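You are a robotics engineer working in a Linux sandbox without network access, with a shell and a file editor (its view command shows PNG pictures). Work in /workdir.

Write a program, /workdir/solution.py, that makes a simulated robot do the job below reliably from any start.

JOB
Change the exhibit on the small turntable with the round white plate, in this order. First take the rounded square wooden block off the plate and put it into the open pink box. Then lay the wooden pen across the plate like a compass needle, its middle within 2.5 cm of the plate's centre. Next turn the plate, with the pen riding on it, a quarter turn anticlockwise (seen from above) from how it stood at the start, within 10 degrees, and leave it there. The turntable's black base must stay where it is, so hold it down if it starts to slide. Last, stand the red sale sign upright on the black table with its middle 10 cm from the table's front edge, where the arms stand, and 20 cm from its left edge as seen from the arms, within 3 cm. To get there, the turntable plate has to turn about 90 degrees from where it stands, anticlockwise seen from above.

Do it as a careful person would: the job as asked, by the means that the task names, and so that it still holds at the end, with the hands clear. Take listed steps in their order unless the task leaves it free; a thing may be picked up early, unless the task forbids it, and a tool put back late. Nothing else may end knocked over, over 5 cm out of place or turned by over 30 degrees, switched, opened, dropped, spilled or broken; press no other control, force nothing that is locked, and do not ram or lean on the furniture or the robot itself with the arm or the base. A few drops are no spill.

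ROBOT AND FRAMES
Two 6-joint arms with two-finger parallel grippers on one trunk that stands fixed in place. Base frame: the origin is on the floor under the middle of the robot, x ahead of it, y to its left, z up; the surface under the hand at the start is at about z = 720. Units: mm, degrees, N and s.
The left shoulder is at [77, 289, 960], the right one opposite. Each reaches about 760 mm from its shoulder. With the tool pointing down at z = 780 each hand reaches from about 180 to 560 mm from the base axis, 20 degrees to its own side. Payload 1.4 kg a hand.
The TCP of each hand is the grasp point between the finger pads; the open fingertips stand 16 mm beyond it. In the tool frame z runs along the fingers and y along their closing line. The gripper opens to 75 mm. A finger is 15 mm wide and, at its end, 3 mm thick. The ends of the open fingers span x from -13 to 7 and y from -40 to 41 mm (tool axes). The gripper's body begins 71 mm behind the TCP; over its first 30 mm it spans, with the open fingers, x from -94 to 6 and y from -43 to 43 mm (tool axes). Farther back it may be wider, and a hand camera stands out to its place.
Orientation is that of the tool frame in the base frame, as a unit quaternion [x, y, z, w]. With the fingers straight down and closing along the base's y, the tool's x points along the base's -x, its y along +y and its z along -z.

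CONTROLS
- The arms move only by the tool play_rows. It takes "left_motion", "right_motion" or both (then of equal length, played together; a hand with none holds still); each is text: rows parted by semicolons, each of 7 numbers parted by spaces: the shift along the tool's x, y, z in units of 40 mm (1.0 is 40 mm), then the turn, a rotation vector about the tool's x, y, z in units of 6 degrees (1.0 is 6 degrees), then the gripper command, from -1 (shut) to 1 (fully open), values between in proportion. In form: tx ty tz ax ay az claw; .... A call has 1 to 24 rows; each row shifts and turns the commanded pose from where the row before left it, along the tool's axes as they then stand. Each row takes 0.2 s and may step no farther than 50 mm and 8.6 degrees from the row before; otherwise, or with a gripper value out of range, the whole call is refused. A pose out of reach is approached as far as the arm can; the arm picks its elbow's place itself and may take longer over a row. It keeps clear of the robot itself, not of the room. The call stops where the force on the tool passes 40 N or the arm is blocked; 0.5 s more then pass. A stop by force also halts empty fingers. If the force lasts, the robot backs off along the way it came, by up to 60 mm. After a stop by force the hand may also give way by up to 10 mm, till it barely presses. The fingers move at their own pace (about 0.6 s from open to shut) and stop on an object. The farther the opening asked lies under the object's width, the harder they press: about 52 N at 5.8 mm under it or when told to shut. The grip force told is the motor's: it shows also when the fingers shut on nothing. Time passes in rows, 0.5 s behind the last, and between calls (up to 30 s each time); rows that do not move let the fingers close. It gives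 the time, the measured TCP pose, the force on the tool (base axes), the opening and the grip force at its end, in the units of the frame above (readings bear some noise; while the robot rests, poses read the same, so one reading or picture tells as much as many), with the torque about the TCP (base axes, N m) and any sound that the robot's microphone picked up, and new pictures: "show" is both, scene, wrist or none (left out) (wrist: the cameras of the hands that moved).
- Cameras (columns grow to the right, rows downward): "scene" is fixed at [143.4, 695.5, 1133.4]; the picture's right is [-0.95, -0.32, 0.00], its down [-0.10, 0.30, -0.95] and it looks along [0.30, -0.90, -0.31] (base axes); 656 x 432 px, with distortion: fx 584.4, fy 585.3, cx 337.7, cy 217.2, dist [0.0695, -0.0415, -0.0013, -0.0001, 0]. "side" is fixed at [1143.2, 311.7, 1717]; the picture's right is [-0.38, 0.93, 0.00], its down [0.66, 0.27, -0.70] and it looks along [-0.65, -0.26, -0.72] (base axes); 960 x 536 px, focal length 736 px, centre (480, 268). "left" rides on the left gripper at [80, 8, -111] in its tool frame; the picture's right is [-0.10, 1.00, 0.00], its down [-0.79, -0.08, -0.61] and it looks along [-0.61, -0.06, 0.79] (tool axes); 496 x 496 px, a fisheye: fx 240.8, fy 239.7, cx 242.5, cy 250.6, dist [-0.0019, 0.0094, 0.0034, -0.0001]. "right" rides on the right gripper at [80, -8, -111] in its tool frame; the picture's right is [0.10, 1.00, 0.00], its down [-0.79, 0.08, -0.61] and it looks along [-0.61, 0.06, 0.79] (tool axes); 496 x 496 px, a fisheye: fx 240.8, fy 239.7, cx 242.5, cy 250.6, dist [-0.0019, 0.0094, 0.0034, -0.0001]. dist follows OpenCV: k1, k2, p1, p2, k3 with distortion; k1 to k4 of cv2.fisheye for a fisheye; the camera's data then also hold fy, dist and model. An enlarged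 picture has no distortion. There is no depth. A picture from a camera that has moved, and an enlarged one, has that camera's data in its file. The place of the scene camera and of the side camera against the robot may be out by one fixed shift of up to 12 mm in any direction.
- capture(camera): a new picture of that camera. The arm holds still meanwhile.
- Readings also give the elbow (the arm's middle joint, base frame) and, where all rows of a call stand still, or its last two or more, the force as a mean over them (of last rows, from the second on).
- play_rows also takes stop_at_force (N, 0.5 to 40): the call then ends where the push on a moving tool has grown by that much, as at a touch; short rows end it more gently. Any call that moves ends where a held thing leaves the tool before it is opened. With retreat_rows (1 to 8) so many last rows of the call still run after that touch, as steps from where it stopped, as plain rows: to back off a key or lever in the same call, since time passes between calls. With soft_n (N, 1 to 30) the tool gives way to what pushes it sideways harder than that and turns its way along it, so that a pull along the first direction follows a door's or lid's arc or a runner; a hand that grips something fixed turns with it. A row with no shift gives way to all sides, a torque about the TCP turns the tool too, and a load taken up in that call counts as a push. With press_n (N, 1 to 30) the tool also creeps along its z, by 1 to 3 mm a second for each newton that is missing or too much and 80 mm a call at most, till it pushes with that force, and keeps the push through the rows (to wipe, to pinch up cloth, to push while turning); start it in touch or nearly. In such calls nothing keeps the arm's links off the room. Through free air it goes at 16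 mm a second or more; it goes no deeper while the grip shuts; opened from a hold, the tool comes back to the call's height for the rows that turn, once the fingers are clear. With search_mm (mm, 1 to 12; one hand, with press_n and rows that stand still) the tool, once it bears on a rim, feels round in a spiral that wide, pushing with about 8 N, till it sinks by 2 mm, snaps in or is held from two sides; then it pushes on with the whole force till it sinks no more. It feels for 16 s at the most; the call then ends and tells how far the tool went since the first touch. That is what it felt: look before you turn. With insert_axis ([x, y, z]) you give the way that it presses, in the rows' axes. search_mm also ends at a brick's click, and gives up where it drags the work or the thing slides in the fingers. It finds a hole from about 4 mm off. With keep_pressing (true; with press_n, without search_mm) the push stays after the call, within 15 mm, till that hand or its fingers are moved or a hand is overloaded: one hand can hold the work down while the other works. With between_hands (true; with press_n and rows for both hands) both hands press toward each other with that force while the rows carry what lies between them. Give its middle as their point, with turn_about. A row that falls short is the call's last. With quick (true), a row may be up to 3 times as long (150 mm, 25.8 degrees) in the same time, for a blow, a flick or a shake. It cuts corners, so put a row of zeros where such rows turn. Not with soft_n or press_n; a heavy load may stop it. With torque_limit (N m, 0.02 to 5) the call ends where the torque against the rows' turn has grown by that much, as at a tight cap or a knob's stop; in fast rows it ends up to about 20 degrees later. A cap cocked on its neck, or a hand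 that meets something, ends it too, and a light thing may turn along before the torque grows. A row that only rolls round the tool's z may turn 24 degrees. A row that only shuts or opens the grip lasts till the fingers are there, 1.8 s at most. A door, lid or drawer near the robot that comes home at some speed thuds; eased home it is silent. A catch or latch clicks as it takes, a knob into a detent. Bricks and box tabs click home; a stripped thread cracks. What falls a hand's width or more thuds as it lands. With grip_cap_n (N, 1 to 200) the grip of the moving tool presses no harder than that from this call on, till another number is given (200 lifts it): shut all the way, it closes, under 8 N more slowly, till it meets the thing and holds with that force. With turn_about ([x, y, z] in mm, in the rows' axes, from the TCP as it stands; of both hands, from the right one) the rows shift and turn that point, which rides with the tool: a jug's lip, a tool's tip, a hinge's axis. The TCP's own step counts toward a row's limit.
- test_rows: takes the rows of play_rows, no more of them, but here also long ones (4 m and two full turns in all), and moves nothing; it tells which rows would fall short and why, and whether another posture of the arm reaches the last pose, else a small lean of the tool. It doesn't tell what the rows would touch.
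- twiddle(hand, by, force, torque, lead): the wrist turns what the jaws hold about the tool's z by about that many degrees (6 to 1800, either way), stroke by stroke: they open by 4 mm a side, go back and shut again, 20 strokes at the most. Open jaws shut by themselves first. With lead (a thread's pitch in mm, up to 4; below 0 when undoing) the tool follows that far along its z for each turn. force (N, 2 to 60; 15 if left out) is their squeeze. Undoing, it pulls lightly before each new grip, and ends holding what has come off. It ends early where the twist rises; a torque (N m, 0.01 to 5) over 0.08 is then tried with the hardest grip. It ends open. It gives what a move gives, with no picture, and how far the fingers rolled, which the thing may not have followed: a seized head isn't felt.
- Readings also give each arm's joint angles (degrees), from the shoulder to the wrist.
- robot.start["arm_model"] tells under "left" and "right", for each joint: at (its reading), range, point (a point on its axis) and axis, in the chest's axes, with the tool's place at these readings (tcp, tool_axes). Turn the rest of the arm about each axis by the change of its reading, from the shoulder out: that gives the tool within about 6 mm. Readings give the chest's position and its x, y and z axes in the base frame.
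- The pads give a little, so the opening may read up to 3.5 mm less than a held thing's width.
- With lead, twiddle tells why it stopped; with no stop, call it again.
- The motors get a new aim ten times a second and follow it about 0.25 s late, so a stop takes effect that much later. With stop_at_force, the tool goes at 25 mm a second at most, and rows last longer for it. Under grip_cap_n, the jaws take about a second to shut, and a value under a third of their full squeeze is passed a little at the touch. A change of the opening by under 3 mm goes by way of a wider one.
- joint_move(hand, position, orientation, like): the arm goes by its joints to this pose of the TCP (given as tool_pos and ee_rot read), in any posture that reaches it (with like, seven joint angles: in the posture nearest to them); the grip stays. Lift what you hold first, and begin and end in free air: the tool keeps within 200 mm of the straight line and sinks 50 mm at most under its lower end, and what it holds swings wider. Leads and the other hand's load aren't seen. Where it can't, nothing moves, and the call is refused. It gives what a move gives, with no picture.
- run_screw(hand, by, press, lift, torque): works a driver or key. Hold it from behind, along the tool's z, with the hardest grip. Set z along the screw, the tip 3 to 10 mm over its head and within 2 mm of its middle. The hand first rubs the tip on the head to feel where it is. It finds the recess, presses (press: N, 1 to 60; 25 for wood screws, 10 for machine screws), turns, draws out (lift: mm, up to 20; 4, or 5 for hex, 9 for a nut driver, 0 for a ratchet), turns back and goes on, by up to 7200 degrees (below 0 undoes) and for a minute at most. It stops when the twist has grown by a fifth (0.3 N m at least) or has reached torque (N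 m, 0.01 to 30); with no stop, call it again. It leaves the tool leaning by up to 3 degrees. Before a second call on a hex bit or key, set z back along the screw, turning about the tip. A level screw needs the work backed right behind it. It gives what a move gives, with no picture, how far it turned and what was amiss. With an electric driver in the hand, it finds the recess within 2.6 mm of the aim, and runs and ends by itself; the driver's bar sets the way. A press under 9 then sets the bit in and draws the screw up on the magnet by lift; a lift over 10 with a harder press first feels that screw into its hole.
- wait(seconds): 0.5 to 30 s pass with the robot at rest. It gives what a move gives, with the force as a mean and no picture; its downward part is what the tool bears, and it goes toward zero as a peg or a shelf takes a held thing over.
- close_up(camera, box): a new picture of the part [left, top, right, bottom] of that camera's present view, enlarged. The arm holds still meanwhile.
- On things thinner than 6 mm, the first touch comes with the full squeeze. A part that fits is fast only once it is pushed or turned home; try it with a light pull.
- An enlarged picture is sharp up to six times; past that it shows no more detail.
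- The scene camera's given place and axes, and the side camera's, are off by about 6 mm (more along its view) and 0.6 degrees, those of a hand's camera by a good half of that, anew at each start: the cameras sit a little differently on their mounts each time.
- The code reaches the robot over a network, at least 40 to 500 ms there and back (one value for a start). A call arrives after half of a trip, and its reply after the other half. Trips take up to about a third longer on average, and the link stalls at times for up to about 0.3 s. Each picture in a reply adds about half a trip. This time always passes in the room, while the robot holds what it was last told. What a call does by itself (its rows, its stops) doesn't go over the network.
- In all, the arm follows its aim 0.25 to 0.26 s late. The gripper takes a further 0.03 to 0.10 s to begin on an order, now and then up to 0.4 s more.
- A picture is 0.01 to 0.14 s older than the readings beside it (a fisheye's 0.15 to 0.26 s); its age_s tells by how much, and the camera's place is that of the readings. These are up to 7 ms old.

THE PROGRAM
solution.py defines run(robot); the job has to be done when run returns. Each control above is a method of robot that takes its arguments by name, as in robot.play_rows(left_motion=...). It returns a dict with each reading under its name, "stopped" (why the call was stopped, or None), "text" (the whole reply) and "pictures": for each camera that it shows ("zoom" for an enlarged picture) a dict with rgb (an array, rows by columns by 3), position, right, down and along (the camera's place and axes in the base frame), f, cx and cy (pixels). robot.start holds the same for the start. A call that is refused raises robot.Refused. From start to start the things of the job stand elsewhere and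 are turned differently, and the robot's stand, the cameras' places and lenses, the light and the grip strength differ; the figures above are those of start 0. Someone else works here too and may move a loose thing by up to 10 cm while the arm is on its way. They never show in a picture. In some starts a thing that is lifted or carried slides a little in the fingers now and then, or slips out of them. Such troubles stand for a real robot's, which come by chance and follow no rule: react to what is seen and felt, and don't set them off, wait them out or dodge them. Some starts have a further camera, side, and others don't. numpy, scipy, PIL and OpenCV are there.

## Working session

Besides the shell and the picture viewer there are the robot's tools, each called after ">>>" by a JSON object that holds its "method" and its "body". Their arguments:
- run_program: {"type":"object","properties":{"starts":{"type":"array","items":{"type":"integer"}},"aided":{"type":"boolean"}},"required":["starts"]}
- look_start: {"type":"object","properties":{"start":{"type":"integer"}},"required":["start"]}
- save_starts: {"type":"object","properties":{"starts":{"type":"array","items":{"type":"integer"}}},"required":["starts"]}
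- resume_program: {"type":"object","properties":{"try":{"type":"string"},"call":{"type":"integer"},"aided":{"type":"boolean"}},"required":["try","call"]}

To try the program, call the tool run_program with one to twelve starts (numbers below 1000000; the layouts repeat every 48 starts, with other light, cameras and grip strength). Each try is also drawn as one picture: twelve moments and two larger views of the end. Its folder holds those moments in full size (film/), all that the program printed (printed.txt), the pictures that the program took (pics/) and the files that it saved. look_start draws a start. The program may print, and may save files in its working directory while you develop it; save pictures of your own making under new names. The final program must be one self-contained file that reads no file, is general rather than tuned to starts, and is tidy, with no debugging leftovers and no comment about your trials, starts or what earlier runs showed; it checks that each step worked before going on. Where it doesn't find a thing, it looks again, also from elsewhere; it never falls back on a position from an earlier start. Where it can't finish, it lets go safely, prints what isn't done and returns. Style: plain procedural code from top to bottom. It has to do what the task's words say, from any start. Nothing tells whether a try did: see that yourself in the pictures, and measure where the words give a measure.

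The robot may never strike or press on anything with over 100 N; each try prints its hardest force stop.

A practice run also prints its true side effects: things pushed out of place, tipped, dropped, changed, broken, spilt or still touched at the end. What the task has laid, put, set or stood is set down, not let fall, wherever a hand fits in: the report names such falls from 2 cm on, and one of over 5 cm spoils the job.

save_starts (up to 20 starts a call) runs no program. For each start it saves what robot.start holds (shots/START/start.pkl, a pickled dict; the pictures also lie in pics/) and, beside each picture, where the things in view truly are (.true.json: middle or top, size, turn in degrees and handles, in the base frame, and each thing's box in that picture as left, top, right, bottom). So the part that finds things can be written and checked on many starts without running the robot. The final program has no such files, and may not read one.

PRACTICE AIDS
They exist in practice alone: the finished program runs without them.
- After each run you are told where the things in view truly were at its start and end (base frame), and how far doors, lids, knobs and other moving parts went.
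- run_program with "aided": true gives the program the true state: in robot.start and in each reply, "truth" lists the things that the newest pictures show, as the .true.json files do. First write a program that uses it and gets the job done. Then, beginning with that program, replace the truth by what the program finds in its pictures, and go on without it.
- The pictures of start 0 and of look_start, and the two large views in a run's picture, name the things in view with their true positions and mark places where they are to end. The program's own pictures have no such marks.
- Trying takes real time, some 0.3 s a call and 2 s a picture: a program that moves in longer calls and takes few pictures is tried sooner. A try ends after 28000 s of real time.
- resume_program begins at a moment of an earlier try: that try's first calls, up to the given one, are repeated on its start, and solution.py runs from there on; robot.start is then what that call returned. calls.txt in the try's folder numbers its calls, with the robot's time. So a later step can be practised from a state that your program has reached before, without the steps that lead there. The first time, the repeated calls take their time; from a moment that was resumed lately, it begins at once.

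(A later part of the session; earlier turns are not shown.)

>>> {"method": "run_program", "body": {"starts": [178,179,180,181,182,183,184,185,186,187,188,189], "aided": true}}

```text
start 178: the program ran to its end; ended at 339 s after 161 calls; force stops 0; side effects: none; picture: runs/030_start178/film.png
truly, at the start (base frame, mm): wooden soap bar middle [480.0, -110.0, 782.0], turned -90.0 degrees; gift box top [425.0, -416.0, 724.0], turned -5.0 degrees; wooden pen middle [420.0, 29.0, 741.0], turned 0.0 degrees; show turntable top top [480.0, -100.0, 762.0], turned -90.0 degrees; turntable plate middle [480.0, -100.0, 758.0], turned to 0.0 degrees (shut 0.0, open 360.0); sale sign middle [661.0, 101.0, 805.0], turned -90.0 degrees; display table front strip top [405.0, -350.0, 720.0], turned -90.0 degrees; show turntable middle [461.0, -100.0, 736.0], turned -90.0 degrees; turntable key middle [368.0, -100.0, 745.0], slid to -0.0 (shut 0.0, open 3.0); gift box middle [425.0, -416.0, 746.0], turned -5.0 degrees
truly, at the end (base frame, mm): wooden soap bar middle [424.0, -419.0, 743.0], turned 170.0 degrees; gift box top [425.0, -416.0, 724.0], turned -5.0 degrees; wooden pen middle [480.0, -97.0, 770.0], turned -36.0 degrees; show turntable top top [480.0, -100.0, 762.0], turned -97.0 degrees; turntable plate middle [480.0, -100.0, 758.0], turned to -7.3 degrees (shut 0.0, open 360.0); sale sign middle [661.0, 101.0, 805.0], turned -90.0 degrees; display table front strip top [405.0, -350.0, 720.0], turned -90.0 degrees; show turntable middle [461.0, -100.0, 736.0], turned -90.0 degrees; gift box middle [425.0, -416.0, 746.0], turned -5.0 degrees; turntable key middle [368.0, -100.0, 745.0], slid to -0.0 (shut 0.0, open 3.0); near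 case latch middle [733.0, -374.0, 888.0], turned to 176.0 degrees (shut 0.0, open 176.0)
truly, parts that move: turntable plate turns from 0 (shut) to 360 (open) degrees: 0 at the start, -7.3 to 0.8 on the way, -7.3 at the end; turntable key slides from 0 (shut) to 3 (open) mm: -0 at the start, -0 to -0 on the way, -0 at the end; near case latch turns from 0 (shut) to 176 (open) degrees: 176 at the start, 176 to 176 on the way, 176 at the end; near stay arm turns from -4 (shut) to 175 (open) degrees: -0 at the start, -0 to -0 on the way, -0 at the end
DROPPED at 0 ([435.0, 33.0, 741.0], -4.0, 0)
setback: dropped
study q1.08 [434.  35. 739.] y-3 t1 TRUE ([435.0, 33.0, 741.0], -4.0, 0)
setback: the pen slipped out of the fingers
study q0.91 [436.  69. 727.] y-5 t101 TRUE ([437.0, 65.0, 728.0], -6.0, 103)
setback: the left arm was stopped: stopped in row 6 (left hand): the held thing left the tool; the commanded pose is now the measured one
study q0.91 [436.  71. 728.] y-10 t100 TRUE ([437.0, 67.0, 728.0], -10.0, 103)
setback: the pen slipped out of the fingers
study q0.91 [432.  73. 727.] y-11 t101 TRUE ([433.0, 69.0, 728.0], -11.0, 103)
done
calls 161 pictures 46 cpu 80

start 179: the program ran to its end; ended at 175 s after 93 calls; force stops 0; side effects: none; picture: runs/030_start179/film.png
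truly, at the start (base frame, mm): wooden soap bar middle [430.0, -60.0, 782.0], turned -90.0 degrees; gift box top [386.0, -402.0, 724.0], turned 98.0 degrees; wooden pen middle [320.0, 173.0, 741.0], turned 0.0 degrees; show turntable top top [430.0, -50.0, 762.0], turned -90.0 degrees; turntable plate middle [430.0, -50.0, 758.0], turned to 0.0 degrees (shut 0.0, open 360.0); sale sign middle [674.0, -43.0, 805.0], turned -90.0 degrees; display table front strip top [355.0, -300.0, 720.0], turned -90.0 degrees; show turntable middle [411.0, -50.0, 736.0], turned -90.0 degrees; turntable key middle [318.0, -50.0, 745.0], slid to -0.0 (shut 0.0, open 3.0); gift box middle [386.0, -402.0, 746.0], turned 98.0 degrees; near case latch middle [683.0, -324.0, 888.0], turned to 176.0 degrees (shut 0.0, open 176.0)
truly, at the end (base frame, mm): wooden soap bar middle [386.0, -405.0, 743.0], turned 170.0 degrees; gift box top [386.0, -402.0, 724.0], turned 98.0 degrees; wooden pen middle [434.0, -44.0, 770.0], turned -42.0 degrees; show turntable top top [430.0, -50.0, 762.0], turned -89.0 degrees; turntable plate middle [430.0, -50.0, 758.0], turned to 0.7 degrees (shut 0.0, open 360.0); sale sign middle [674.0, -43.0, 805.0], turned -90.0 degrees; display table front strip top [355.0, -300.0, 720.0], turned -90.0 degrees; show turntable middle [411.0, -50.0, 736.0], turned -90.0 degrees; gift box middle [386.0, -402.0, 746.0], turned 98.0 degrees; turntable key middle [318.0, -50.0, 745.0], slid to -0.0 (shut 0.0, open 3.0); near case latch middle [683.0, -324.0, 888.0], turned to 176.0 degrees (shut 0.0, open 176.0); near stay arm middle [538.0, -694.0, 982.0], turned to -0.0 degrees (shut -4.0, open 175.0)
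truly, parts that move: turntable plate turns from 0 (shut) to 360 (open) degrees: 0 at the start, 0 to 1.2 on the way, 0.7 at the end; turntable key slides from 0 (shut) to 3 (open) mm: -0 at the start, -0 to -0 on the way, -0 at the end; near case latch turns from 0 (shut) to 176 (open) degrees: 176 at the start, 176 to 176 on the way, 176 at the end; near stay arm turns from -4 (shut) to 175 (open) degrees: -0 at the start, -0 to -0 on the way, -0 at the end
DROPPED at 99 ([310.0, 84.0, 728.0], -95.0, 103)
setback: dropped
study q0.94 [306.  76. 727.] y-91 t104 TRUE ([310.0, 84.0, 728.0], -95.0, 103)
done
calls 93 pictures 25 cpu 34

start 180: the program ran to its end; ended at 213 s after 113 calls; force stops 0; side effects: none; picture: runs/030_start180/film.png
truly, at the start (base frame, mm): wooden soap bar middle [430.0, -110.0, 782.0], turned -90.0 degrees; gift box top [397.0, -451.0, 724.0], turned 112.0 degrees; wooden pen middle [376.0, 36.0, 741.0], turned 0.0 degrees; show turntable top top [430.0, -100.0, 762.0], turned -90.0 degrees; turntable plate middle [430.0, -100.0, 758.0], turned to 0.0 degrees (shut 0.0, open 360.0); sale sign middle [654.0, 21.0, 805.0], turned -90.0 degrees; display table front strip top [355.0, -350.0, 720.0], turned -90.0 degrees; show turntable middle [411.0, -100.0, 736.0], turned -90.0 degrees; turntable key middle [318.0, -100.0, 745.0], slid to -0.0 (shut 0.0, open 3.0); gift box middle [397.0, -451.0, 746.0], turned 112.0 degrees; near case latch middle [683.0, -374.0, 888.0], turned to 176.0 degrees (shut 0.0, open 176.0)
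truly, at the end (base frame, mm): wooden soap bar middle [394.0, -451.0, 743.0], turned 168.0 degrees; gift box top [397.0, -451.0, 724.0], turned 112.0 degrees; wooden pen middle [427.0, -99.0, 783.0], turned -46.0 degrees; show turntable top top [430.0, -100.0, 762.0], turned -90.0 degrees; turntable plate middle [430.0, -100.0, 758.0], turned to -0.2 degrees (shut 0.0, open 360.0); sale sign middle [654.0, 21.0, 805.0], turned -90.0 degrees; display table front strip top [355.0, -350.0, 720.0], turned -90.0 degrees; show turntable middle [411.0, -100.0, 736.0], turned -90.0 degrees; gift box middle [397.0, -451.0, 746.0], turned 112.0 degrees; turntable key middle [318.0, -100.0, 745.0], slid to -0.0 (shut 0.0, open 3.0); near case latch middle [683.0, -374.0, 888.0], turned to 176.0 degrees (shut 0.0, open 176.0)
truly, parts that move: turntable plate turns from 0 (shut) to 360 (open) degrees: 0 at the start, -0.5 to 0 on the way, -0.2 at the end; turntable key slides from 0 (shut) to 3 (open) mm: -0 at the start, -0 to -0 on the way, -0 at the end; near case latch turns from 0 (shut) to 176 (open) degrees: 176 at the start, 176 to 176 on the way, 176 at the end; near stay arm turns from -4 (shut) to 175 (open) degrees: -0 at the start, -0 to -0 on the way, -0 at the end
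setback: the fingers missed the block
study q1.09 [ 434. -143.  779.] y95 t3 TRUE ([432.0, -140.0, 782.0], -85.0, 0)
DROPPED at 4 ([381.0, 39.0, 741.0], -3.0, 0)
setback: dropped
study q1.08 [378.  32. 742.] y-5 t1 TRUE ([381.0, 39.0, 741.0], -3.0, 0)
done
calls 113 pictures 34 cpu 45

start 181: the program ran to its end; ended at 245 s after 117 calls; force stops 0; side effects: none; picture: runs/030_start181/film.png
truly, at the start (base frame, mm): wooden soap bar middle [480.0, -110.0, 782.0], turned -90.0 degrees; gift box top [425.0, -419.0, 724.0], turned 0.0 degrees; wooden pen middle [492.0, 141.0, 741.0], turned 0.0 degrees; show turntable top top [480.0, -100.0, 762.0], turned -90.0 degrees; turntable plate middle [480.0, -100.0, 758.0], turned to 0.0 degrees (shut 0.0, open 360.0); sale sign middle [627.0, 60.0, 805.0], turned -90.0 degrees; display table front strip top [405.0, -350.0, 720.0], turned -90.0 degrees; show turntable middle [461.0, -100.0, 736.0], turned -90.0 degrees; turntable key middle [368.0, -100.0, 745.0], slid to -0.0 (shut 0.0, open 3.0); gift box middle [425.0, -419.0, 746.0], turned 0.0 degrees; near case latch middle [733.0, -374.0, 888.0], turned to 176.0 degrees (shut 0.0, open 176.0)
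truly, at the end (base frame, mm): wooden soap bar middle [425.0, -420.0, 743.0], turned 171.0 degrees; gift box top [425.0, -419.0, 724.0], turned 0.0 degrees; wooden pen middle [484.0, -97.0, 770.0], turned -42.0 degrees; show turntable top top [480.0, -100.0, 762.0], turned -96.0 degrees; turntable plate middle [480.0, -100.0, 758.0], turned to -5.9 degrees (shut 0.0, open 360.0); sale sign middle [627.0, 60.0, 805.0], turned -90.0 degrees; display table front strip top [405.0, -350.0, 720.0], turned -90.0 degrees; show turntable middle [461.0, -100.0, 736.0], turned -90.0 degrees; gift box middle [425.0, -419.0, 746.0], turned 0.0 degrees; turntable key middle [368.0, -100.0, 745.0], slid to -0.0 (shut 0.0, open 3.0); near case latch middle [733.0, -374.0, 888.0], turned to 176.0 degrees (shut 0.0, open 176.0)
truly, parts that move: turntable plate turns from 0 (shut) to 360 (open) degrees: 0 at the start, -5.9 to 0.8 on the way, -5.9 at the end; turntable key slides from 0 (shut) to 3 (open) mm: -0 at the start, -0 to -0 on the way, -0 at the end; near case latch turns from 0 (shut) to 176 (open) degrees: 176 at the start, 176 to 176 on the way, 176 at the end; near stay arm turns from -4 (shut) to 175 (open) degrees: -0 at the start, -0 to -0 on the way, -0 at the end
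DROPPED at 103 ([484.0, 24.0, 741.0], -30.0, 0)
setback: dropped
study q0.93 [479.  15. 741.] y-30 t1 TRUE ([484.0, 24.0, 741.0], -30.0, 0)
setback: the fingers missed the pen
study q0.93 [523. 122. 725.] y-27 t103 TRUE ([522.0, 124.0, 728.0], -29.0, 103)
done
calls 117 pictures 33 cpu 47

start 182: the program ran to its end; ended at 227 s after 115 calls; force stops 0; side effects: none; picture: runs/030_start182/film.png
truly, at the start (base frame, mm): wooden soap bar middle [430.0, -60.0, 782.0], turned -90.0 degrees; gift box top [304.0, -391.0, 724.0], turned 163.0 degrees; wooden pen middle [458.0, 76.0, 741.0], turned 0.0 degrees; show turntable top top [430.0, -50.0, 762.0], turned -90.0 degrees; turntable plate middle [430.0, -50.0, 758.0], turned to 0.0 degrees (shut 0.0, open 360.0); sale sign middle [559.0, 187.0, 805.0], turned -90.0 degrees; display table front strip top [355.0, -300.0, 720.0], turned -90.0 degrees; show turntable middle [411.0, -50.0, 736.0], turned -90.0 degrees; turntable key middle [318.0, -50.0, 745.0], slid to -0.0 (shut 0.0, open 3.0); gift box middle [304.0, -391.0, 746.0], turned 163.0 degrees; near case latch middle [683.0, -324.0, 888.0], turned to 176.0 degrees (shut 0.0, open 176.0); wooden screwdriver middle [726.0, -445.0, 925.0], turned 180.0 degrees
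truly, at the end (base frame, mm): wooden soap bar middle [302.0, -392.0, 743.0], turned -140.0 degrees; gift box top [305.0, -392.0, 724.0], turned 163.0 degrees; wooden pen middle [428.0, -57.0, 771.0], turned -32.0 degrees; show turntable top top [431.0, -53.0, 762.0], turned -108.0 degrees; turntable plate middle [431.0, -53.0, 758.0], turned to -17.4 degrees (shut 0.0, open 360.0); sale sign middle [559.0, 187.0, 805.0], turned -90.0 degrees; display table front strip top [355.0, -300.0, 720.0], turned -90.0 degrees; show turntable middle [412.0, -53.0, 736.0], turned -90.0 degrees; gift box middle [305.0, -392.0, 746.0], turned 163.0 degrees; turntable key middle [319.0, -52.0, 745.0], slid to -0.0 (shut 0.0, open 3.0); near case latch middle [683.0, -324.0, 888.0], turned to 176.0 degrees (shut 0.0, open 176.0); near stay arm middle [538.0, -694.0, 982.0], turned to -0.0 degrees (shut -4.0, open 175.0)
truly, parts that move: turntable plate turns from 0 (shut) to 360 (open) degrees: 0 at the start, -22.6 to 1.8 on the way, -17.4 at the end; turntable key slides from 0 (shut) to 3 (open) mm: -0 at the start, -0 to -0 on the way, -0 at the end; near case latch turns from 0 (shut) to 176 (open) degrees: 176 at the start, 176 to 176 on the way, 176 at the end; near stay arm turns from -4 (shut) to 175 (open) degrees: -0 at the start, -0 to -0 on the way, -0 at the end
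DROPPED at 17 ([463.0, 87.0, 728.0], 6.0, 103)
setback: dropped
study q0.95 [466.  94. 728.] y7 t100 TRUE ([463.0, 87.0, 728.0], 6.0, 103)
setback: the fingers missed the pen
study q0.90 [433.  99. 730.] y-27 t104 TRUE ([439.0, 95.0, 728.0], -27.0, 103)
done
calls 115 pictures 33 cpu 58

start 183: the program ran to its end; ended at 166 s after 89 calls; force stops 0; side effects: none; picture: runs/030_start183/film.png
truly, at the start (base frame, mm): wooden soap bar middle [430.0, -10.0, 782.0], turned -90.0 degrees; gift box top [420.0, -356.0, 724.0], turned 72.0 degrees; wooden pen middle [329.0, 235.0, 741.0], turned 0.0 degrees; show turntable top top [430.0, 0.0, 762.0], turned -90.0 degrees; turntable plate middle [430.0, 0.0, 758.0], turned to 0.0 degrees (shut 0.0, open 360.0); sale sign middle [659.0, 113.0, 805.0], turned -90.0 degrees; display table front strip top [355.0, -250.0, 720.0], turned -90.0 degrees; show turntable middle [411.0, 0.0, 736.0], turned -90.0 degrees; turntable key middle [318.0, 0.0, 745.0], slid to -0.0 (shut 0.0, open 3.0); gift box middle [420.0, -356.0, 746.0], turned 72.0 degrees; near case latch middle [683.0, -274.0, 888.0], turned to 176.0 degrees (shut 0.0, open 176.0)
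truly, at the end (base frame, mm): wooden soap bar middle [420.0, -358.0, 743.0], turned 176.0 degrees; gift box top [420.0, -356.0, 724.0], turned 72.0 degrees; wooden pen middle [429.0, 7.0, 770.0], turned -39.0 degrees; show turntable top top [430.0, 0.0, 762.0], turned -97.0 degrees; turntable plate middle [430.0, 0.0, 758.0], turned to -7.0 degrees (shut 0.0, open 360.0); sale sign middle [659.0, 113.0, 805.0], turned -90.0 degrees; display table front strip top [355.0, -250.0, 720.0], turned -90.0 degrees; show turntable middle [411.0, 0.0, 736.0], turned -90.0 degrees; gift box middle [420.0, -356.0, 746.0], turned 72.0 degrees; near case latch middle [683.0, -274.0, 888.0], turned to 176.0 degrees (shut 0.0, open 176.0); turntable key middle [318.0, 0.0, 745.0], slid to -0.0 (shut 0.0, open 3.0); near stay arm middle [538.0, -644.0, 982.0], turned to -0.0 degrees (shut -4.0, open 175.0); wooden perfume bottle middle [656.0, -604.0, 928.0], turned 92.0 degrees; large wooden spanner middle [737.0, -468.0, 931.0], turned 1.0 degrees
truly, parts that move: turntable plate turns from 0 (shut) to 360 (open) degrees: 0 at the start, -7 to 0 on the way, -7 at the end; turntable key slides from 0 (shut) to 3 (open) mm: -0 at the start, -0 to -0 on the way, -0 at the end; near case latch turns from 0 (shut) to 176 (open) degrees: 176 at the start, 176 to 176 on the way, 176 at the end; near stay arm turns from -4 (shut) to 175 (open) degrees: -0 at the start, -0 to -0 on the way, -0 at the end
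DROPPED at 118 ([404.0, 154.0, 728.0], -11.0, 103)
setback: dropped
study q0.93 [404. 146. 725.] y-12 t104 TRUE ([404.0, 154.0, 728.0], -11.0, 103)
done
calls 89 pictures 25 cpu 30

start 184: the program ran to its end; ended at 164 s after 94 calls; force stops 0; side effects: none; picture: runs/030_start184/film.png
truly, at the start (base frame, mm): wooden soap bar middle [430.0, -110.0, 782.0], turned -90.0 degrees; gift box top [422.0, -367.0, 724.0], turned -70.0 degrees; wooden pen middle [465.0, 77.0, 741.0], turned 0.0 degrees; show turntable top top [430.0, -100.0, 762.0], turned -90.0 degrees; turntable plate middle [430.0, -100.0, 758.0], turned to 0.0 degrees (shut 0.0, open 360.0); sale sign middle [694.0, -14.0, 805.0], turned -90.0 degrees; display table front strip top [355.0, -350.0, 720.0], turned -90.0 degrees; show turntable middle [411.0, -100.0, 736.0], turned -90.0 degrees; turntable key middle [318.0, -100.0, 745.0], slid to -0.0 (shut 0.0, open 3.0); gift box middle [422.0, -367.0, 746.0], turned -70.0 degrees
truly, at the end (base frame, mm): wooden soap bar middle [417.0, -367.0, 743.0], turned 176.0 degrees; gift box top [422.0, -367.0, 724.0], turned -70.0 degrees; wooden pen middle [428.0, -98.0, 783.0], turned -40.0 degrees; show turntable top top [430.0, -100.0, 762.0], turned -90.0 degrees; turntable plate middle [430.0, -100.0, 758.0], turned to -0.4 degrees (shut 0.0, open 360.0); sale sign middle [694.0, -14.0, 805.0], turned -90.0 degrees; display table front strip top [355.0, -350.0, 720.0], turned -90.0 degrees; show turntable middle [411.0, -100.0, 736.0], turned -90.0 degrees; gift box middle [422.0, -367.0, 746.0], turned -70.0 degrees; turntable key middle [318.0, -100.0, 745.0], slid to -0.0 (shut 0.0, open 3.0); near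 case latch middle [683.0, -374.0, 888.0], turned to 176.0 degrees (shut 0.0, open 176.0)
truly, parts that move: turntable plate turns from 0 (shut) to 360 (open) degrees: 0 at the start, -0.4 to 0.2 on the way, -0.4 at the end; turntable key slides from 0 (shut) to 3 (open) mm: -0 at the start, -0 to -0 on the way, -0 at the end; near case latch turns from 0 (shut) to 176 (open) degrees: 176 at the start, 176 to 176 on the way, 176 at the end; near stay arm turns from -4 (shut) to 175 (open) degrees: -0 at the start, -0 to -0 on the way, -0 at the end
DROPPED at 38 ([523.0, 83.0, 741.0], -20.0, 0)
setback: dropped
study q1.09 [526.  79. 741.] y-23 t0 TRUE ([523.0, 83.0, 741.0], -20.0, 0)
done
calls 94 pictures 25 cpu 31

start 185: the program ran to its end; ended at 184 s after 106 calls; force stops 0; side effects: none; picture: runs/030_start185/film.png
truly, at the start (base frame, mm): wooden soap bar middle [480.0, -10.0, 782.0], turned -90.0 degrees; gift box top [402.0, -287.0, 724.0], turned 71.0 degrees; wooden pen middle [390.0, 202.0, 741.0], turned 0.0 degrees; show turntable top top [480.0, 0.0, 762.0], turned -90.0 degrees; turntable plate middle [480.0, 0.0, 758.0], turned to 0.0 degrees (shut 0.0, open 360.0); sale sign middle [751.0, 138.0, 805.0], turned -90.0 degrees; display table front strip top [405.0, -250.0, 720.0], turned -90.0 degrees; show turntable middle [461.0, 0.0, 736.0], turned -90.0 degrees; turntable key middle [368.0, 0.0, 745.0], slid to -0.0 (shut 0.0, open 3.0); gift box middle [402.0, -287.0, 746.0], turned 71.0 degrees
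truly, at the end (base frame, mm): wooden soap bar middle [401.0, -287.0, 743.0], turned -179.0 degrees; gift box top [402.0, -287.0, 724.0], turned 71.0 degrees; wooden pen middle [478.0, -2.0, 771.0], turned -51.0 degrees; show turntable top top [480.0, 0.0, 762.0], turned -89.0 degrees; turntable plate middle [480.0, 0.0, 758.0], turned to 0.8 degrees (shut 0.0, open 360.0); sale sign middle [751.0, 138.0, 805.0], turned -90.0 degrees; display table front strip top [405.0, -250.0, 720.0], turned -90.0 degrees; show turntable middle [461.0, 0.0, 736.0], turned -90.0 degrees; gift box middle [402.0, -287.0, 746.0], turned 71.0 degrees; turntable key middle [368.0, 0.0, 745.0], slid to -0.0 (shut 0.0, open 3.0); near case latch middle [733.0, -274.0, 888.0], turned to 176.0 degrees (shut 0.0, open 176.0); near stay arm middle [588.0, -644.0, 982.0], turned to -0.0 degrees (shut -4.0, open 175.0)
truly, parts that move: turntable plate turns from 0 (shut) to 360 (open) degrees: 0 at the start, -1.6 to 0.8 on the way, 0.8 at the end; turntable key slides from 0 (shut) to 3 (open) mm: -0 at the start, -0 to -0 on the way, -0 at the end; near case latch turns from 0 (shut) to 176 (open) degrees: 176 at the start, 176 to 176 on the way, 176 at the end; near stay arm turns from -4 (shut) to 175 (open) degrees: -0 at the start, -0 to -0 on the way, -0 at the end
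DROPPED at 14 ([420.0, 152.0, 786.0], -14.0, 103)
setback: dropped
study q0.94 [426. 148. 722.] y-11 t103 TRUE ([421.0, 152.0, 728.0], -14.0, 103)
done
calls 106 pictures 26 cpu 36

start 186: the program ran to its end; ended at 231 s after 117 calls; force stops 0; side effects: none; picture: runs/030_start186/film.png
truly, at the start (base frame, mm): wooden soap bar middle [430.0, -60.0, 782.0], turned -90.0 degrees; gift box top [400.0, -289.0, 724.0], turned 112.0 degrees; wooden pen middle [315.0, 175.0, 741.0], turned 0.0 degrees; show turntable top top [430.0, -50.0, 762.0], turned -90.0 degrees; turntable plate middle [430.0, -50.0, 758.0], turned to 0.0 degrees (shut 0.0, open 360.0); sale sign middle [729.0, 70.0, 805.0], turned -90.0 degrees; display table front strip top [355.0, -300.0, 720.0], turned -90.0 degrees; show turntable middle [411.0, -50.0, 736.0], turned -90.0 degrees; turntable key middle [318.0, -50.0, 745.0], slid to -0.0 (shut 0.0, open 3.0); gift box middle [400.0, -289.0, 746.0], turned 112.0 degrees; near case latch middle [683.0, -324.0, 888.0], turned to 176.0 degrees (shut 0.0, open 176.0)
truly, at the end (base frame, mm): wooden soap bar middle [403.0, -291.0, 743.0], turned -180.0 degrees; gift box top [401.0, -289.0, 724.0], turned 112.0 degrees; wooden pen middle [426.0, -54.0, 770.0], turned 138.0 degrees; show turntable top top [430.0, -50.0, 762.0], turned -89.0 degrees; turntable plate middle [430.0, -50.0, 758.0], turned to 0.7 degrees (shut 0.0, open 360.0); sale sign middle [729.0, 70.0, 805.0], turned -90.0 degrees; display table front strip top [355.0, -300.0, 720.0], turned -90.0 degrees; show turntable middle [411.0, -50.0, 736.0], turned -90.0 degrees; gift box middle [401.0, -289.0, 746.0], turned 112.0 degrees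; turntable key middle [318.0, -50.0, 745.0], slid to -0.0 (shut 0.0, open 3.0); near case latch middle [683.0, -324.0, 888.0], turned to 176.0 degrees (shut 0.0, open 176.0); near stay arm middle [538.0, -694.0, 982.0], turned to -0.0 degrees (shut -4.0, open 175.0)
truly, parts that move: turntable plate turns from 0 (shut) to 360 (open) degrees: 0 at the start, 0 to 3 on the way, 0.7 at the end; turntable key slides from 0 (shut) to 3 (open) mm: -0 at the start, -0 to -0 on the way, -0 at the end; near case latch turns from 0 (shut) to 176 (open) degrees: 176 at the start, 176 to 176 on the way, 176 at the end; near stay arm turns from -4 (shut) to 175 (open) degrees: -0 at the start, -0 to -0 on the way, -0 at the end
DROPPED at 101 ([311.0, 89.0, 728.0], 50.0, 103)
setback: dropped
study q0.94 [309.  79. 739.] y46 t10 TRUE ([311.0, 89.0, 728.0], 50.0, 103)
setback: the left arm was stopped: stopped in row 2 (left hand): the held thing left the tool; the commanded pose is now the measured one
study q0.92 [308.  78. 730.] y44 t97 TRUE ([308.0, 86.0, 728.0], 47.0, 103)
done
calls 117 pictures 32 cpu 54

start 187: the program ran to its end; ended at 173 s after 94 calls; force stops 0; side effects: none; picture: runs/030_start187/film.png
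truly, at the start (base frame, mm): wooden soap bar middle [430.0, -60.0, 782.0], turned -90.0 degrees; gift box top [299.0, -295.0, 724.0], turned -33.0 degrees; wooden pen middle [464.0, 152.0, 741.0], turned 0.0 degrees; show turntable top top [430.0, -50.0, 762.0], turned -90.0 degrees; turntable plate middle [430.0, -50.0, 758.0], turned to 0.0 degrees (shut 0.0, open 360.0); sale sign middle [663.0, -64.0, 805.0], turned -90.0 degrees; display table front strip top [355.0, -300.0, 720.0], turned -90.0 degrees; show turntable middle [411.0, -50.0, 736.0], turned -90.0 degrees; turntable key middle [318.0, -50.0, 745.0], slid to -0.0 (shut 0.0, open 3.0); gift box middle [299.0, -295.0, 746.0], turned -33.0 degrees; near case latch middle [683.0, -324.0, 888.0], turned to 176.0 degrees (shut 0.0, open 176.0)
truly, at the end (base frame, mm): wooden soap bar middle [297.0, -296.0, 743.0], turned 177.0 degrees; gift box top [299.0, -295.0, 724.0], turned -33.0 degrees; wooden pen middle [431.0, -48.0, 783.0], turned -45.0 degrees; show turntable top top [430.0, -50.0, 762.0], turned -91.0 degrees; turntable plate middle [430.0, -50.0, 758.0], turned to -0.8 degrees (shut 0.0, open 360.0); sale sign middle [663.0, -64.0, 805.0], turned -90.0 degrees; display table front strip top [355.0, -300.0, 720.0], turned -90.0 degrees; show turntable middle [411.0, -50.0, 736.0], turned -90.0 degrees; gift box middle [299.0, -295.0, 746.0], turned -33.0 degrees; turntable key middle [318.0, -50.0, 745.0], slid to -0.0 (shut 0.0, open 3.0); near case latch middle [683.0, -324.0, 888.0], turned to 176.0 degrees (shut 0.0, open 176.0); near stay arm middle [538.0, -694.0, 982.0], turned to -0.0 degrees (shut -4.0, open 175.0)
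truly, parts that move: turntable plate turns from 0 (shut) to 360 (open) degrees: 0 at the start, -0.8 to 0 on the way, -0.8 at the end; turntable key slides from 0 (shut) to 3 (open) mm: -0 at the start, -0 to -0 on the way, -0 at the end; near case latch turns from 0 (shut) to 176 (open) degrees: 176 at the start, 176 to 176 on the way, 176 at the end; near stay arm turns from -4 (shut) to 175 (open) degrees: -0 at the start, -0 to -0 on the way, -0 at the end
DROPPED at 61 ([439.0, 71.0, 741.0], -30.0, 0)
setback: dropped
study q0.97 [441.  58. 739.] y-30 t2 TRUE ([439.0, 71.0, 741.0], -30.0, 0)
done
calls 94 pictures 26 cpu 33

start 188: the program ran to its end; ended at 207 s after 113 calls; force stops 0; side effects: none; picture: runs/030_start188/film.png
truly, at the start (base frame, mm): wooden soap bar middle [480.0, -10.0, 782.0], turned -90.0 degrees; gift box top [526.0, -183.0, 724.0], turned -6.0 degrees; wooden pen middle [446.0, 205.0, 741.0], turned 0.0 degrees; show turntable top top [480.0, 0.0, 762.0], turned -90.0 degrees; turntable plate middle [480.0, 0.0, 758.0], turned to 0.0 degrees (shut 0.0, open 360.0); sale sign middle [738.0, 226.0, 805.0], turned -90.0 degrees; display table front strip top [405.0, -250.0, 720.0], turned -90.0 degrees; show turntable middle [461.0, 0.0, 736.0], turned -90.0 degrees; turntable key middle [368.0, 0.0, 745.0], slid to -0.0 (shut 0.0, open 3.0); gift box middle [526.0, -183.0, 746.0], turned -6.0 degrees
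truly, at the end (base frame, mm): wooden soap bar middle [525.0, -185.0, 743.0], turned -174.0 degrees; gift box top [526.0, -183.0, 724.0], turned -6.0 degrees; wooden pen middle [480.0, 1.0, 783.0], turned -45.0 degrees; show turntable top top [480.0, 0.0, 762.0], turned -91.0 degrees; turntable plate middle [480.0, 0.0, 758.0], turned to -1.0 degrees (shut 0.0, open 360.0); sale sign middle [738.0, 226.0, 805.0], turned -90.0 degrees; display table front strip top [405.0, -250.0, 720.0], turned -90.0 degrees; show turntable middle [461.0, 0.0, 736.0], turned -90.0 degrees; gift box middle [526.0, -183.0, 746.0], turned -6.0 degrees; turntable key middle [368.0, 0.0, 745.0], slid to -0.0 (shut 0.0, open 3.0); near case latch middle [733.0, -274.0, 888.0], turned to 176.0 degrees (shut 0.0, open 176.0); near stay arm middle [588.0, -644.0, 982.0], turned to -0.0 degrees (shut -4.0, open 175.0)
truly, parts that move: turntable plate turns from 0 (shut) to 360 (open) degrees: 0 at the start, -1 to 0.1 on the way, -1 at the end; turntable key slides from 0 (shut) to 3 (open) mm: -0 at the start, -0 to -0 on the way, -0 at the end; near case latch turns from 0 (shut) to 176 (open) degrees: 176 at the start, 176 to 176 on the way, 176 at the end; near stay arm turns from -4 (shut) to 175 (open) degrees: -0 at the start, -0 to -0 on the way, -0 at the end
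setback: the fingers missed the pen
study q1.08 [506. 206. 740.] y5 t0 TRUE ([497.0, 204.0, 741.0], 0.0, 0)
DROPPED at 70 ([567.0, 148.0, 741.0], -27.0, 0)
setback: dropped
study q1.11 [576. 152. 739.] y-23 t1 TRUE ([567.0, 148.0, 741.0], -27.0, 0)
done
calls 113 pictures 32 cpu 47

start 189: the program ran to its end; ended at 190 s after 87 calls; force stops 0; side effects: none; picture: runs/030_start189/film.png
truly, at the start (base frame, mm): wooden soap bar middle [430.0, -60.0, 782.0], turned -90.0 degrees; gift box top [379.0, -405.0, 724.0], turned -124.0 degrees; wooden pen middle [371.0, 123.0, 741.0], turned 0.0 degrees; show turntable top top [430.0, -50.0, 762.0], turned -90.0 degrees; turntable plate middle [430.0, -50.0, 758.0], turned to 0.0 degrees (shut 0.0, open 360.0); sale sign middle [612.0, -20.0, 805.0], turned -90.0 degrees; display table front strip top [355.0, -300.0, 720.0], turned -90.0 degrees; show turntable middle [411.0, -50.0, 736.0], turned -90.0 degrees; turntable key middle [318.0, -50.0, 745.0], slid to -0.0 (shut 0.0, open 3.0); gift box middle [379.0, -405.0, 746.0], turned -124.0 degrees; near case latch middle [683.0, -324.0, 888.0], turned to 176.0 degrees (shut 0.0, open 176.0)
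truly, at the end (base frame, mm): wooden soap bar middle [375.0, -405.0, 743.0], turned 154.0 degrees; gift box top [379.0, -405.0, 724.0], turned -124.0 degrees; wooden pen middle [428.0, -47.0, 783.0], turned -50.0 degrees; show turntable top top [430.0, -50.0, 762.0], turned -90.0 degrees; turntable plate middle [430.0, -50.0, 758.0], turned to -0.0 degrees (shut 0.0, open 360.0); sale sign middle [612.0, -20.0, 805.0], turned -90.0 degrees; display table front strip top [355.0, -300.0, 720.0], turned -90.0 degrees; show turntable middle [411.0, -50.0, 736.0], turned -90.0 degrees; gift box middle [379.0, -405.0, 746.0], turned -124.0 degrees; turntable key middle [318.0, -50.0, 745.0], slid to -0.0 (shut 0.0, open 3.0); near case latch middle [683.0, -324.0, 888.0], turned to 176.0 degrees (shut 0.0, open 176.0); near stay arm middle [538.0, -694.0, 982.0], turned to -0.0 degrees (shut -4.0, open 175.0)
truly, parts that move: turntable plate turns from 0 (shut) to 360 (open) degrees: 0 at the start, -0.3 to 0 on the way, -0 at the end; turntable key slides from 0 (shut) to 3 (open) mm: -0 at the start, -0 to -0 on the way, -0 at the end; near case latch turns from 0 (shut) to 176 (open) degrees: 176 at the start, 176 to 176 on the way, 176 at the end; near stay arm turns from -4 (shut) to 175 (open) degrees: -0 at the start, -0 to -0 on the way, -0 at the end
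DROPPED at 31 ([430.0, 125.0, 741.0], -10.0, 0)
setback: dropped
study q1.08 [430. 122. 739.] y-9 t0 TRUE ([430.0, 125.0, 741.0], -10.0, 0)
done
calls 87 pictures 25 cpu 31
```

```bash
cd /workdir; sed -n '/DROPPED/,$p' runs/030_start178/trace.txt | grep -v -e '^    plate' -e '^    level' -e 'study>' -e 'park' -e 'LOOK set_to' | cut -c1-200 | head -75
```

```text
## DROPPED at 0 ([435.0, 33.0, 741.0], -4.0, 0)
49-50 l lay_the_pen>transfer>carry>advance>advance>move 16 [478 -95 832] y-49 p30 err [ 17.  144.4 -19.6] 34.0 gap 0.0 F [-2  1  0]
## setback: dropped
52-52 l clear_hands>let_go>move 1 [490  51 891] y-15 p30 err [-1.5  0.2 -0.3] 0.3 gap 30.1 F [ 1  0 -2]
## study q1.08 [434.  35. 739.] y-3 t1 TRUE ([435.0, 33.0, 741.0], -4.0, 0)
65 LOOK lay_the_pen>transfer>find>locate
    pen q0.93 at [436.5  38.4 720. ] yaw -3 tilt 0  TRUE [435.0, 33.0, 741.0] yaw -4.0 tilt 0 
66-67 l lay_the_pen>transfer>pick_up>advance>advance>move 12 [422  39 833] y-3 p30 err [-0.1 -0.7 -0.8] 0.2 gap 74.9 F [-3  3  0]
68 LOOK lay_the_pen>transfer>pick_up
    pen q0.96 at [433.9  31.4 720. ] yaw -4 tilt 0  TRUE [435.0, 33.0, 741.0] yaw -4.0 tilt 0 
69-70 l lay_the_pen>transfer>pick_up>move 1 [431  32 786] y-4 p30 err [-2.   1.9 -3. ] 0.4 gap 37.8 F [ 3 -1  0]
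71-71 l lay_the_pen>transfer>pick_up>move 1 [431  32 761] y-4 p30 err [-0.6 -1.5  1.7] 0.3 gap 37.8 F [0 0 2]
73-73 l lay_the_pen>transfer>pick_up>move 1 [431  30 803] y-4 p30 err [ 0.4 -0.4 -1.2] 0.2 gap 0.0 F [-1  1 -2]
## setback: the pen slipped out of the fingers
75-75 l clear_hands>let_go>move 1 [427  30 882] y-4 p30 err [ 0.5  1.2 -1. ] 0.2 gap 30.1 F [ 0  0 -3]
## study q0.91 [436.  69. 727.] y-5 t101 TRUE ([437.0, 65.0, 728.0], -6.0, 103)
88 LOOK lay_the_pen>transfer>find>locate
    pen q0.98 at [434.2  49.7 732.9] yaw -6 tilt 103  TRUE [437.0, 65.0, 728.0] yaw -6.0 tilt 103 
89-90 l lay_the_pen>transfer>pick_up>advance>advance>move 10 [388  65 810] y-6 p25 err [ 3.3 -3.1  0.8] 0.5 gap 74.9 F [-3  3  0]
91 LOOK lay_the_pen>transfer>pick_up
    pen q0.91 at [432.4  42.3 732.9] yaw -6 tilt 103  TRUE [437.0, 65.0, 728.0] yaw -6.0 tilt 103 
92-93 l lay_the_pen>transfer>pick_up>move 1 [397  57 763] y-6 p25 err [-0.   0.5  0.7] 0.3 gap 66.9 F [-3  3  2]
94-94 l lay_the_pen>transfer>pick_up>move 1 [397  57 738] y-6 p25 err [-0.4 -0.5 -0.1] 0.1 gap 66.9 F [0 0 3]
96-96 l lay_the_pen>transfer>pick_up>move 1 [396  57 778] y-6 p25 err [ 0.3  0.2 -1.9] 0.2 gap 0.0 F [0 0 0]
## setback: the left arm was stopped: stopped in row 6 (left hand): the held thing left the tool; the commanded pose is now the measured one
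98-98 l clear_hands>let_go>move 1 [392  58 855] y-6 p25 err [ 0.6  1.  -1.4] 0.2 gap 30.1 F [ 0  1 -3]
## study q0.91 [436.  71. 728.] y-10 t100 TRUE ([437.0, 67.0, 728.0], -10.0, 103)
111 LOOK lay_the_pen>transfer>find>locate
    pen q0.99 at [432.7  52.5 732.9] yaw -10 tilt 103  TRUE [437.0, 67.0, 728.0] yaw -10.0 tilt 103 
112-113 l lay_the_pen>transfer>pick_up>advance>advance>move 10 [388  72 810] y-10 p25 err [ 1.8 -0.8  0.3] 0.2 gap 74.6 F [-1  3  0]
114 LOOK lay_the_pen>transfer>pick_up
    pen q0.90 at [430.1  45.5 732.9] yaw -10 tilt 103  TRUE [437.0, 67.0, 728.0] yaw -10.0 tilt 103 
115-115 l lay_the_pen>transfer>pick_up>move 1 [396  63 763] y-10 p25 err [-0.9 -0.2 -0.1] 0.2 gap 66.6 F [-2  2  2]
116-116 l lay_the_pen>transfer>pick_up>move 1 [396  63 738] y-10 p25 err [-0.4  1.3 -0.1] 0.2 gap 66.6 F [-1  1  2]
118-118 l lay_the_pen>transfer>pick_up>move 1 [395  65 778] y-10 p25 err [ 0.4  0.5 -0.9] 0.3 gap 0.0 F [ 1 -1 -3]
## setback: the pen slipped out of the fingers
120-120 l clear_hands>let_go>move 1 [392  66 856] y-10 p25 err [-0.6  0.4 -0.9] 0.2 gap 30.1 F [ 1  0 -2]
## study q0.91 [432.  73. 727.] y-11 t101 TRUE ([433.0, 69.0, 728.0], -11.0, 103)
133 LOOK lay_the_pen>transfer>find>locate
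    pen q0.98 at [428.2  54.6 732.9] yaw -11 tilt 103  TRUE [433.0, 69.0, 728.0] yaw -11.0 tilt 103 
134-135 l lay_the_pen>transfer>pick_up>advance>advance>move 9 [384  75 810] y-11 p25 err [ 0.8 -0.7  1.3] 0.3 gap 74.9 F [-2  3  0]
136 LOOK lay_the_pen>transfer>pick_up
    pen q0.89 at [426.   47.2 732.9] yaw -12 tilt 103  TRUE [433.0, 69.0, 728.0] yaw -11.0 tilt 103 
137-137 l lay_the_pen>transfer>pick_up>move 1 [392  66 763] y-12 p25 err [ 1.8 -0.4  0.1] 0.4 gap 66.9 F [-2  3  1]
138-138 l lay_the_pen>transfer>pick_up>move 1 [392  66 738] y-12 p25 err [-3.2  1.9 -1.2] 0.7 gap 66.9 F [0 1 3]
140-140 l lay_the_pen>transfer>pick_up>move 1 [389  66 776] y-12 p25 err [-0.5  0.3 -1.4] 0.5 gap 24.3 F [ 1 -1 -2]
141 LOOK lay_the_pen>transfer>carry
    held q0.73/0.78 [426.   43.8 771.1] yaw -10 tilt 103 change [ 1.3  0.8 -3.4 -0.  -1.9 -0.4] TRUE ([432.0, 66.0, 766.0], -9.0, 102)
142-143 l lay_the_pen>transfer>carry>advance>advance>move 15 [437 -79 808] y-31 p25 err [-0.5 -1.7  0. ] 0.3 gap 24.2 F [-2  2  0]
144 LOOK lay_the_pen>transfer>carry
    held q0.71/0.82 [ 465.7 -115.8  802.9] yaw -30 tilt 103 change [ 1.8  1.8  0.1 -0.2  0.5  0.1] TRUE ([476.0, -97.0, 798.0], -29.0, 102)
145-145 l lay_the_pen>transfer>set_down>move 1 [439 -77 794] y-30 p25 err [ 0.8  0.6 -0.9] 0.5 gap 24.2 F [-1  0  1]
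146-146 l lay_the_pen>transfer>set_down>lower>move 1 [439 -77 788] y-30 p25 err [-0.6  0.3 -0.6] 0.5 gap 24.2 F [0 0 2]
147-147 l lay_the_pen>transfer>set_down>lower>move 1 [439 -77 782] y-30 p25 err [-0.6  0.7 -0.8] 0.2 gap 24.2 F [-2  1  1]
148-148 l lay_the_pen>transfer>set_down>lower>move 1 [439 -77 777] y-30 p25 err [ 1.4 -1.1  2.1] 0.4 gap 24.2 F [-4  4  0]
149-149 l lay_the_pen>transfer>set_down>lower>move 1 [439 -77 774] y-30 p25 err [ 1.6 -2.6  4.1] 0.7 gap 24.2 F [ 3 -2  3]
150-150 l lay_the_pen>transfer>set_down>lower>move 1 [439 -77 773] y-30 p25 err [ 2.7 -2.   4.6] 0.9 gap 24.2 F [ 2 -3  4]
153-153 l lay_the_pen>transfer>set_down>move 1 [441 -77 783] y-30 p25 err [-2.1  2.1 -0.7] 0.9 gap 54.7 F [ 0  1 -2]
154-154 l lay_the_pen>transfer>set_down>move 1 [435 -73 862] y-30 p24 err [ 0.1 -1.3 -1.7] 0.3 gap 54.7 F [ 0  0 -2]
155-156 l lay_the_pen>inspect_exhibit>read_plate>travel>move 1 [461 -90 893] y-44 p30 err [ 0.2 -0.7  1.9] 0.3 gap 54.7 F [-5  5 -2]
157 LOOK lay_the_pen>inspect_exhibit>read_plate
    pen q0.90 at [ 468.7 -110.1  774.9] yaw -37 tilt 103  TRUE [480.0, -97.0, 770.0] yaw -36.0 tilt 103 
    print -7.5
160-160 l clear_hands>let_go>move 1 [459 -87 975] y-44 p30 err [-1.4  1.1  0.9] 0.4 gap 74.7 F [-3  2  0]
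## done
```

```bash
cd /workdir; for s in 181 182 186; do echo == $s; sed -n '/DROPPED/,$p' runs/030_start$s/trace.txt | grep -v -e '^    level' -e 'study>' -e 'park' -e 'LOOK set_to' | sed -n '/study q/,/study q/p' | cut -c1-200 | head -24; done
```

```text
== 181
## study q0.93 [479.  15. 741.] y-30 t1 TRUE ([484.0, 24.0, 741.0], -30.0, 0)
65 LOOK lay_the_pen>transfer>find>locate
    plate q1.00 at [ 473.4 -114.   762. ] yaw 0 tilt 0  TRUE [480.0, -100.0, 758.0] yaw None tilt None 0.1
    pen q0.69 NOT FOUND  TRUE [484.0, 24.0, 741.0] yaw -30.0 tilt 0 
66-66 l lay_the_pen>transfer>find>locate>travel>move 1 [335 220 980] y0 p3 err [-1.7 -0.2 -1.8] 0.4 gap 75.0 F [-2 -1 -3]
67 LOOK lay_the_pen>transfer>find>locate
    plate q0.99 at [479.  -93.6 762. ] yaw 0 tilt 0  TRUE [480.0, -100.0, 758.0] yaw None tilt None 0.1
    pen q0.98 at [475.6  31.  720. ] yaw 151 tilt 0  TRUE [484.0, 24.0, 741.0] yaw -30.0 tilt 0 
68-69 l lay_the_pen>transfer>pick_up>advance>advance>move 13 [450  46 827] y-29 p45 err [-1.3 -0.7 -0.5] 0.3 gap 75.0 F [-1  2  2]
70 LOOK lay_the_pen>transfer>pick_up
    plate q0.98 at [ 471.3 -106.   762. ] yaw 0 tilt 0  TRUE [480.0, -100.0, 758.0] yaw None tilt None 0.1
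    pen q0.96 at [477.   16.3 720. ] yaw -30 tilt 0  TRUE [484.0, 24.0, 741.0] yaw -30.0 tilt 0 
71-72 l lay_the_pen>transfer>pick_up>move 1 [472  19 784] y-30 p45 err [ 1.2 -0.4  0.9] 0.3 gap 24.7 F [ 0 -1  1]
73-73 l lay_the_pen>transfer>pick_up>move 1 [472  19 759] y-30 p45 err [-2.   1.4 -0.3] 0.4 gap 24.7 F [ 1 -1  2]
## setback: the fingers missed the pen
76-76 l clear_hands>let_go>move 1 [463  24 835] y-30 p45 err [ 0.6  0.4 -1.4] 0.3 gap 30.0 F [-1  1 -3]
    plate q0.99 at [ 479.9 -108.4  762. ] yaw 0 tilt 0  TRUE [480.0, -100.0, 758.0] yaw None tilt None 0.1
    plate q0.99 at [ 480.3 -106.8  762. ] yaw 0 tilt 0  TRUE [480.0, -100.0, 758.0] yaw None tilt None 0.1
    plate q0.99 at [486.4 -94.  762. ] yaw 0 tilt 0  TRUE [480.0, -100.0, 758.0] yaw None tilt None 0.1
    plate q0.99 at [ 477.9 -103.6  762. ] yaw 0 tilt 0  TRUE [480.0, -100.0, 758.0] yaw None tilt None 0.1
    plate q0.40 NOT FOUND  TRUE [480.0, -100.0, 758.0] yaw None tilt None 0.1
## study q0.93 [523. 122. 725.] y-27 t103 TRUE ([522.0, 124.0, 728.0], -29.0, 103)
== 182
## study q0.95 [466.  94. 728.] y7 t100 TRUE ([463.0, 87.0, 728.0], 6.0, 103)
67 LOOK lay_the_pen>transfer>find>locate
    plate q0.96 at [439.3 -45.1 762. ] yaw 0 tilt 0  TRUE [430.0, -50.0, 758.0] yaw None tilt None 1.8
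    pen q0.88 at [473.7  69.4 732.9] yaw 6 tilt 103  TRUE [463.0, 87.0, 728.0] yaw 6.0 tilt 103 
68-69 l lay_the_pen>transfer>pick_up>advance>advance>move 16 [416  75 805] y6 p40 err [-0.9  0.6 -1.2] 0.4 gap 74.8 F [ 1 -1 -1]
70 LOOK lay_the_pen>transfer>pick_up
    plate q0.98 at [423.  -42.7 762. ] yaw 0 tilt 0  TRUE [430.0, -50.0, 758.0] yaw None tilt None 1.8
    pen q0.94 at [460.3  73.5 732.9] yaw 6 tilt 103  TRUE [463.0, 87.0, 728.0] yaw 6.0 tilt 103 
71-72 l lay_the_pen>transfer>pick_up>move 1 [417  80 760] y6 p45 err [11.5 -7.6 12. ] 3.8 gap 66.6 F [ 2 -1  7]
73-73 l lay_the_pen>transfer>pick_up>move 1 [417  80 735] y6 p45 err [ 27.7 -21.5  30.9] 9.7 gap 66.8 F [ 0  0 12]
## setback: the fingers missed the pen
76-76 l clear_hands>let_go>move 1 [410  73 810] y6 p46 err [-16.5  17.4 -19.6] 8.3 gap 30.0 F [ 1  1 -2]
    plate q0.92 at [439.  -48.5 762. ] yaw 0 tilt 0  TRUE [431.0, -53.0, 758.0] yaw None tilt None -17.3
    plate q0.85 at [441.2 -46.4 762. ] yaw 0 tilt 0  TRUE [431.0, -53.0, 758.0] yaw None tilt None -17.3
    plate q0.98 at [432.  -41.3 762. ] yaw 0 tilt 0  TRUE [431.0, -53.0, 758.0] yaw None tilt None -17.3
    plate q0.99 at [424.1 -50.2 762. ] yaw 0 tilt 0  TRUE [431.0, -53.0, 758.0] yaw None tilt None -17.3
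    plate q0.98 at [439.2 -47.3 762. ] yaw 0 tilt 0  TRUE [431.0, -53.0, 758.0] yaw None tilt None -17.3
## study q0.90 [433.  99. 730.] y-27 t104 TRUE ([439.0, 95.0, 728.0], -27.0, 103)
== 186
## study q0.94 [309.  79. 739.] y46 t10 TRUE ([311.0, 89.0, 728.0], 50.0, 103)
65 LOOK lay_the_pen>transfer>find>locate
    plate q0.90 at [423.6 -66.  762. ] yaw 0 tilt 0  TRUE [430.0, -50.0, 758.0] yaw None tilt None 2.4
    pen q0.92 at [327.5  63.8 732.9] yaw 47 tilt 103  TRUE [311.0, 89.0, 728.0] yaw 50.0 tilt 103 
66-66 l lay_the_pen>transfer>pick_up>advance>advance>move 2 [307  58 810] y-133 p25 err [-0.4  0.7  0.2] 0.2 gap 74.9 F [0 1 2]
67 LOOK lay_the_pen>transfer>pick_up
    plate q0.99 at [423.2 -68.4 762. ] yaw 0 tilt 0  TRUE [430.0, -50.0, 758.0] yaw None tilt None 2.4
    pen q0.91 at [327.8  62.  732.9] yaw 46 tilt 103  TRUE [311.0, 89.0, 728.0] yaw 50.0 tilt 103 
68-69 l lay_the_pen>transfer>pick_up>move 1 [300  49 763] y-134 p25 err [ 1.9 -0.6  1.6] 0.2 gap 67.0 F [-3  2  0]
70-70 l lay_the_pen>transfer>pick_up>move 1 [300  49 738] y-134 p25 err [-0.3 -1.4  0.1] 0.3 gap 67.0 F [2 1 4]
72-73 l lay_the_pen>transfer>pick_up>move 1 [297  50 778] y-134 p25 err [ 1.  -0.1 -0.2] 0.3 gap 0.0 F [1 1 0]
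## setback: the left arm was stopped: stopped in row 2 (left hand): the held thing left the tool; the commanded pose is now the measured one
75-75 l clear_hands>let_go>move 1 [301  53 856] y-134 p25 err [-0.9  0.8 -0.7] 0.3 gap 29.9 F [-1  1 -3]
    plate q0.99 at [412.3 -59.  762. ] yaw -0 tilt 0  TRUE [430.0, -50.0, 758.0] yaw None tilt None 2.4
    plate q1.00 at [411.3 -59.8 762. ] yaw -0 tilt 0  TRUE [430.0, -50.0, 758.0] yaw None tilt None 2.4
    plate q0.81 at [416.1 -51.8 762. ] yaw 0 tilt 0  TRUE [430.0, -50.0, 758.0] yaw None tilt None 2.4
    plate q0.99 at [419.2 -63.3 762. ] yaw 0 tilt 0  TRUE [430.0, -50.0, 758.0] yaw None tilt None 2.4
    plate q0.98 at [411.8 -61.6 762. ] yaw 0 tilt 0  TRUE [430.0, -50.0, 758.0] yaw None tilt None 2.4
## study q0.92 [308.  78. 730.] y44 t97 TRUE ([308.0, 86.0, 728.0], 47.0, 103)
```

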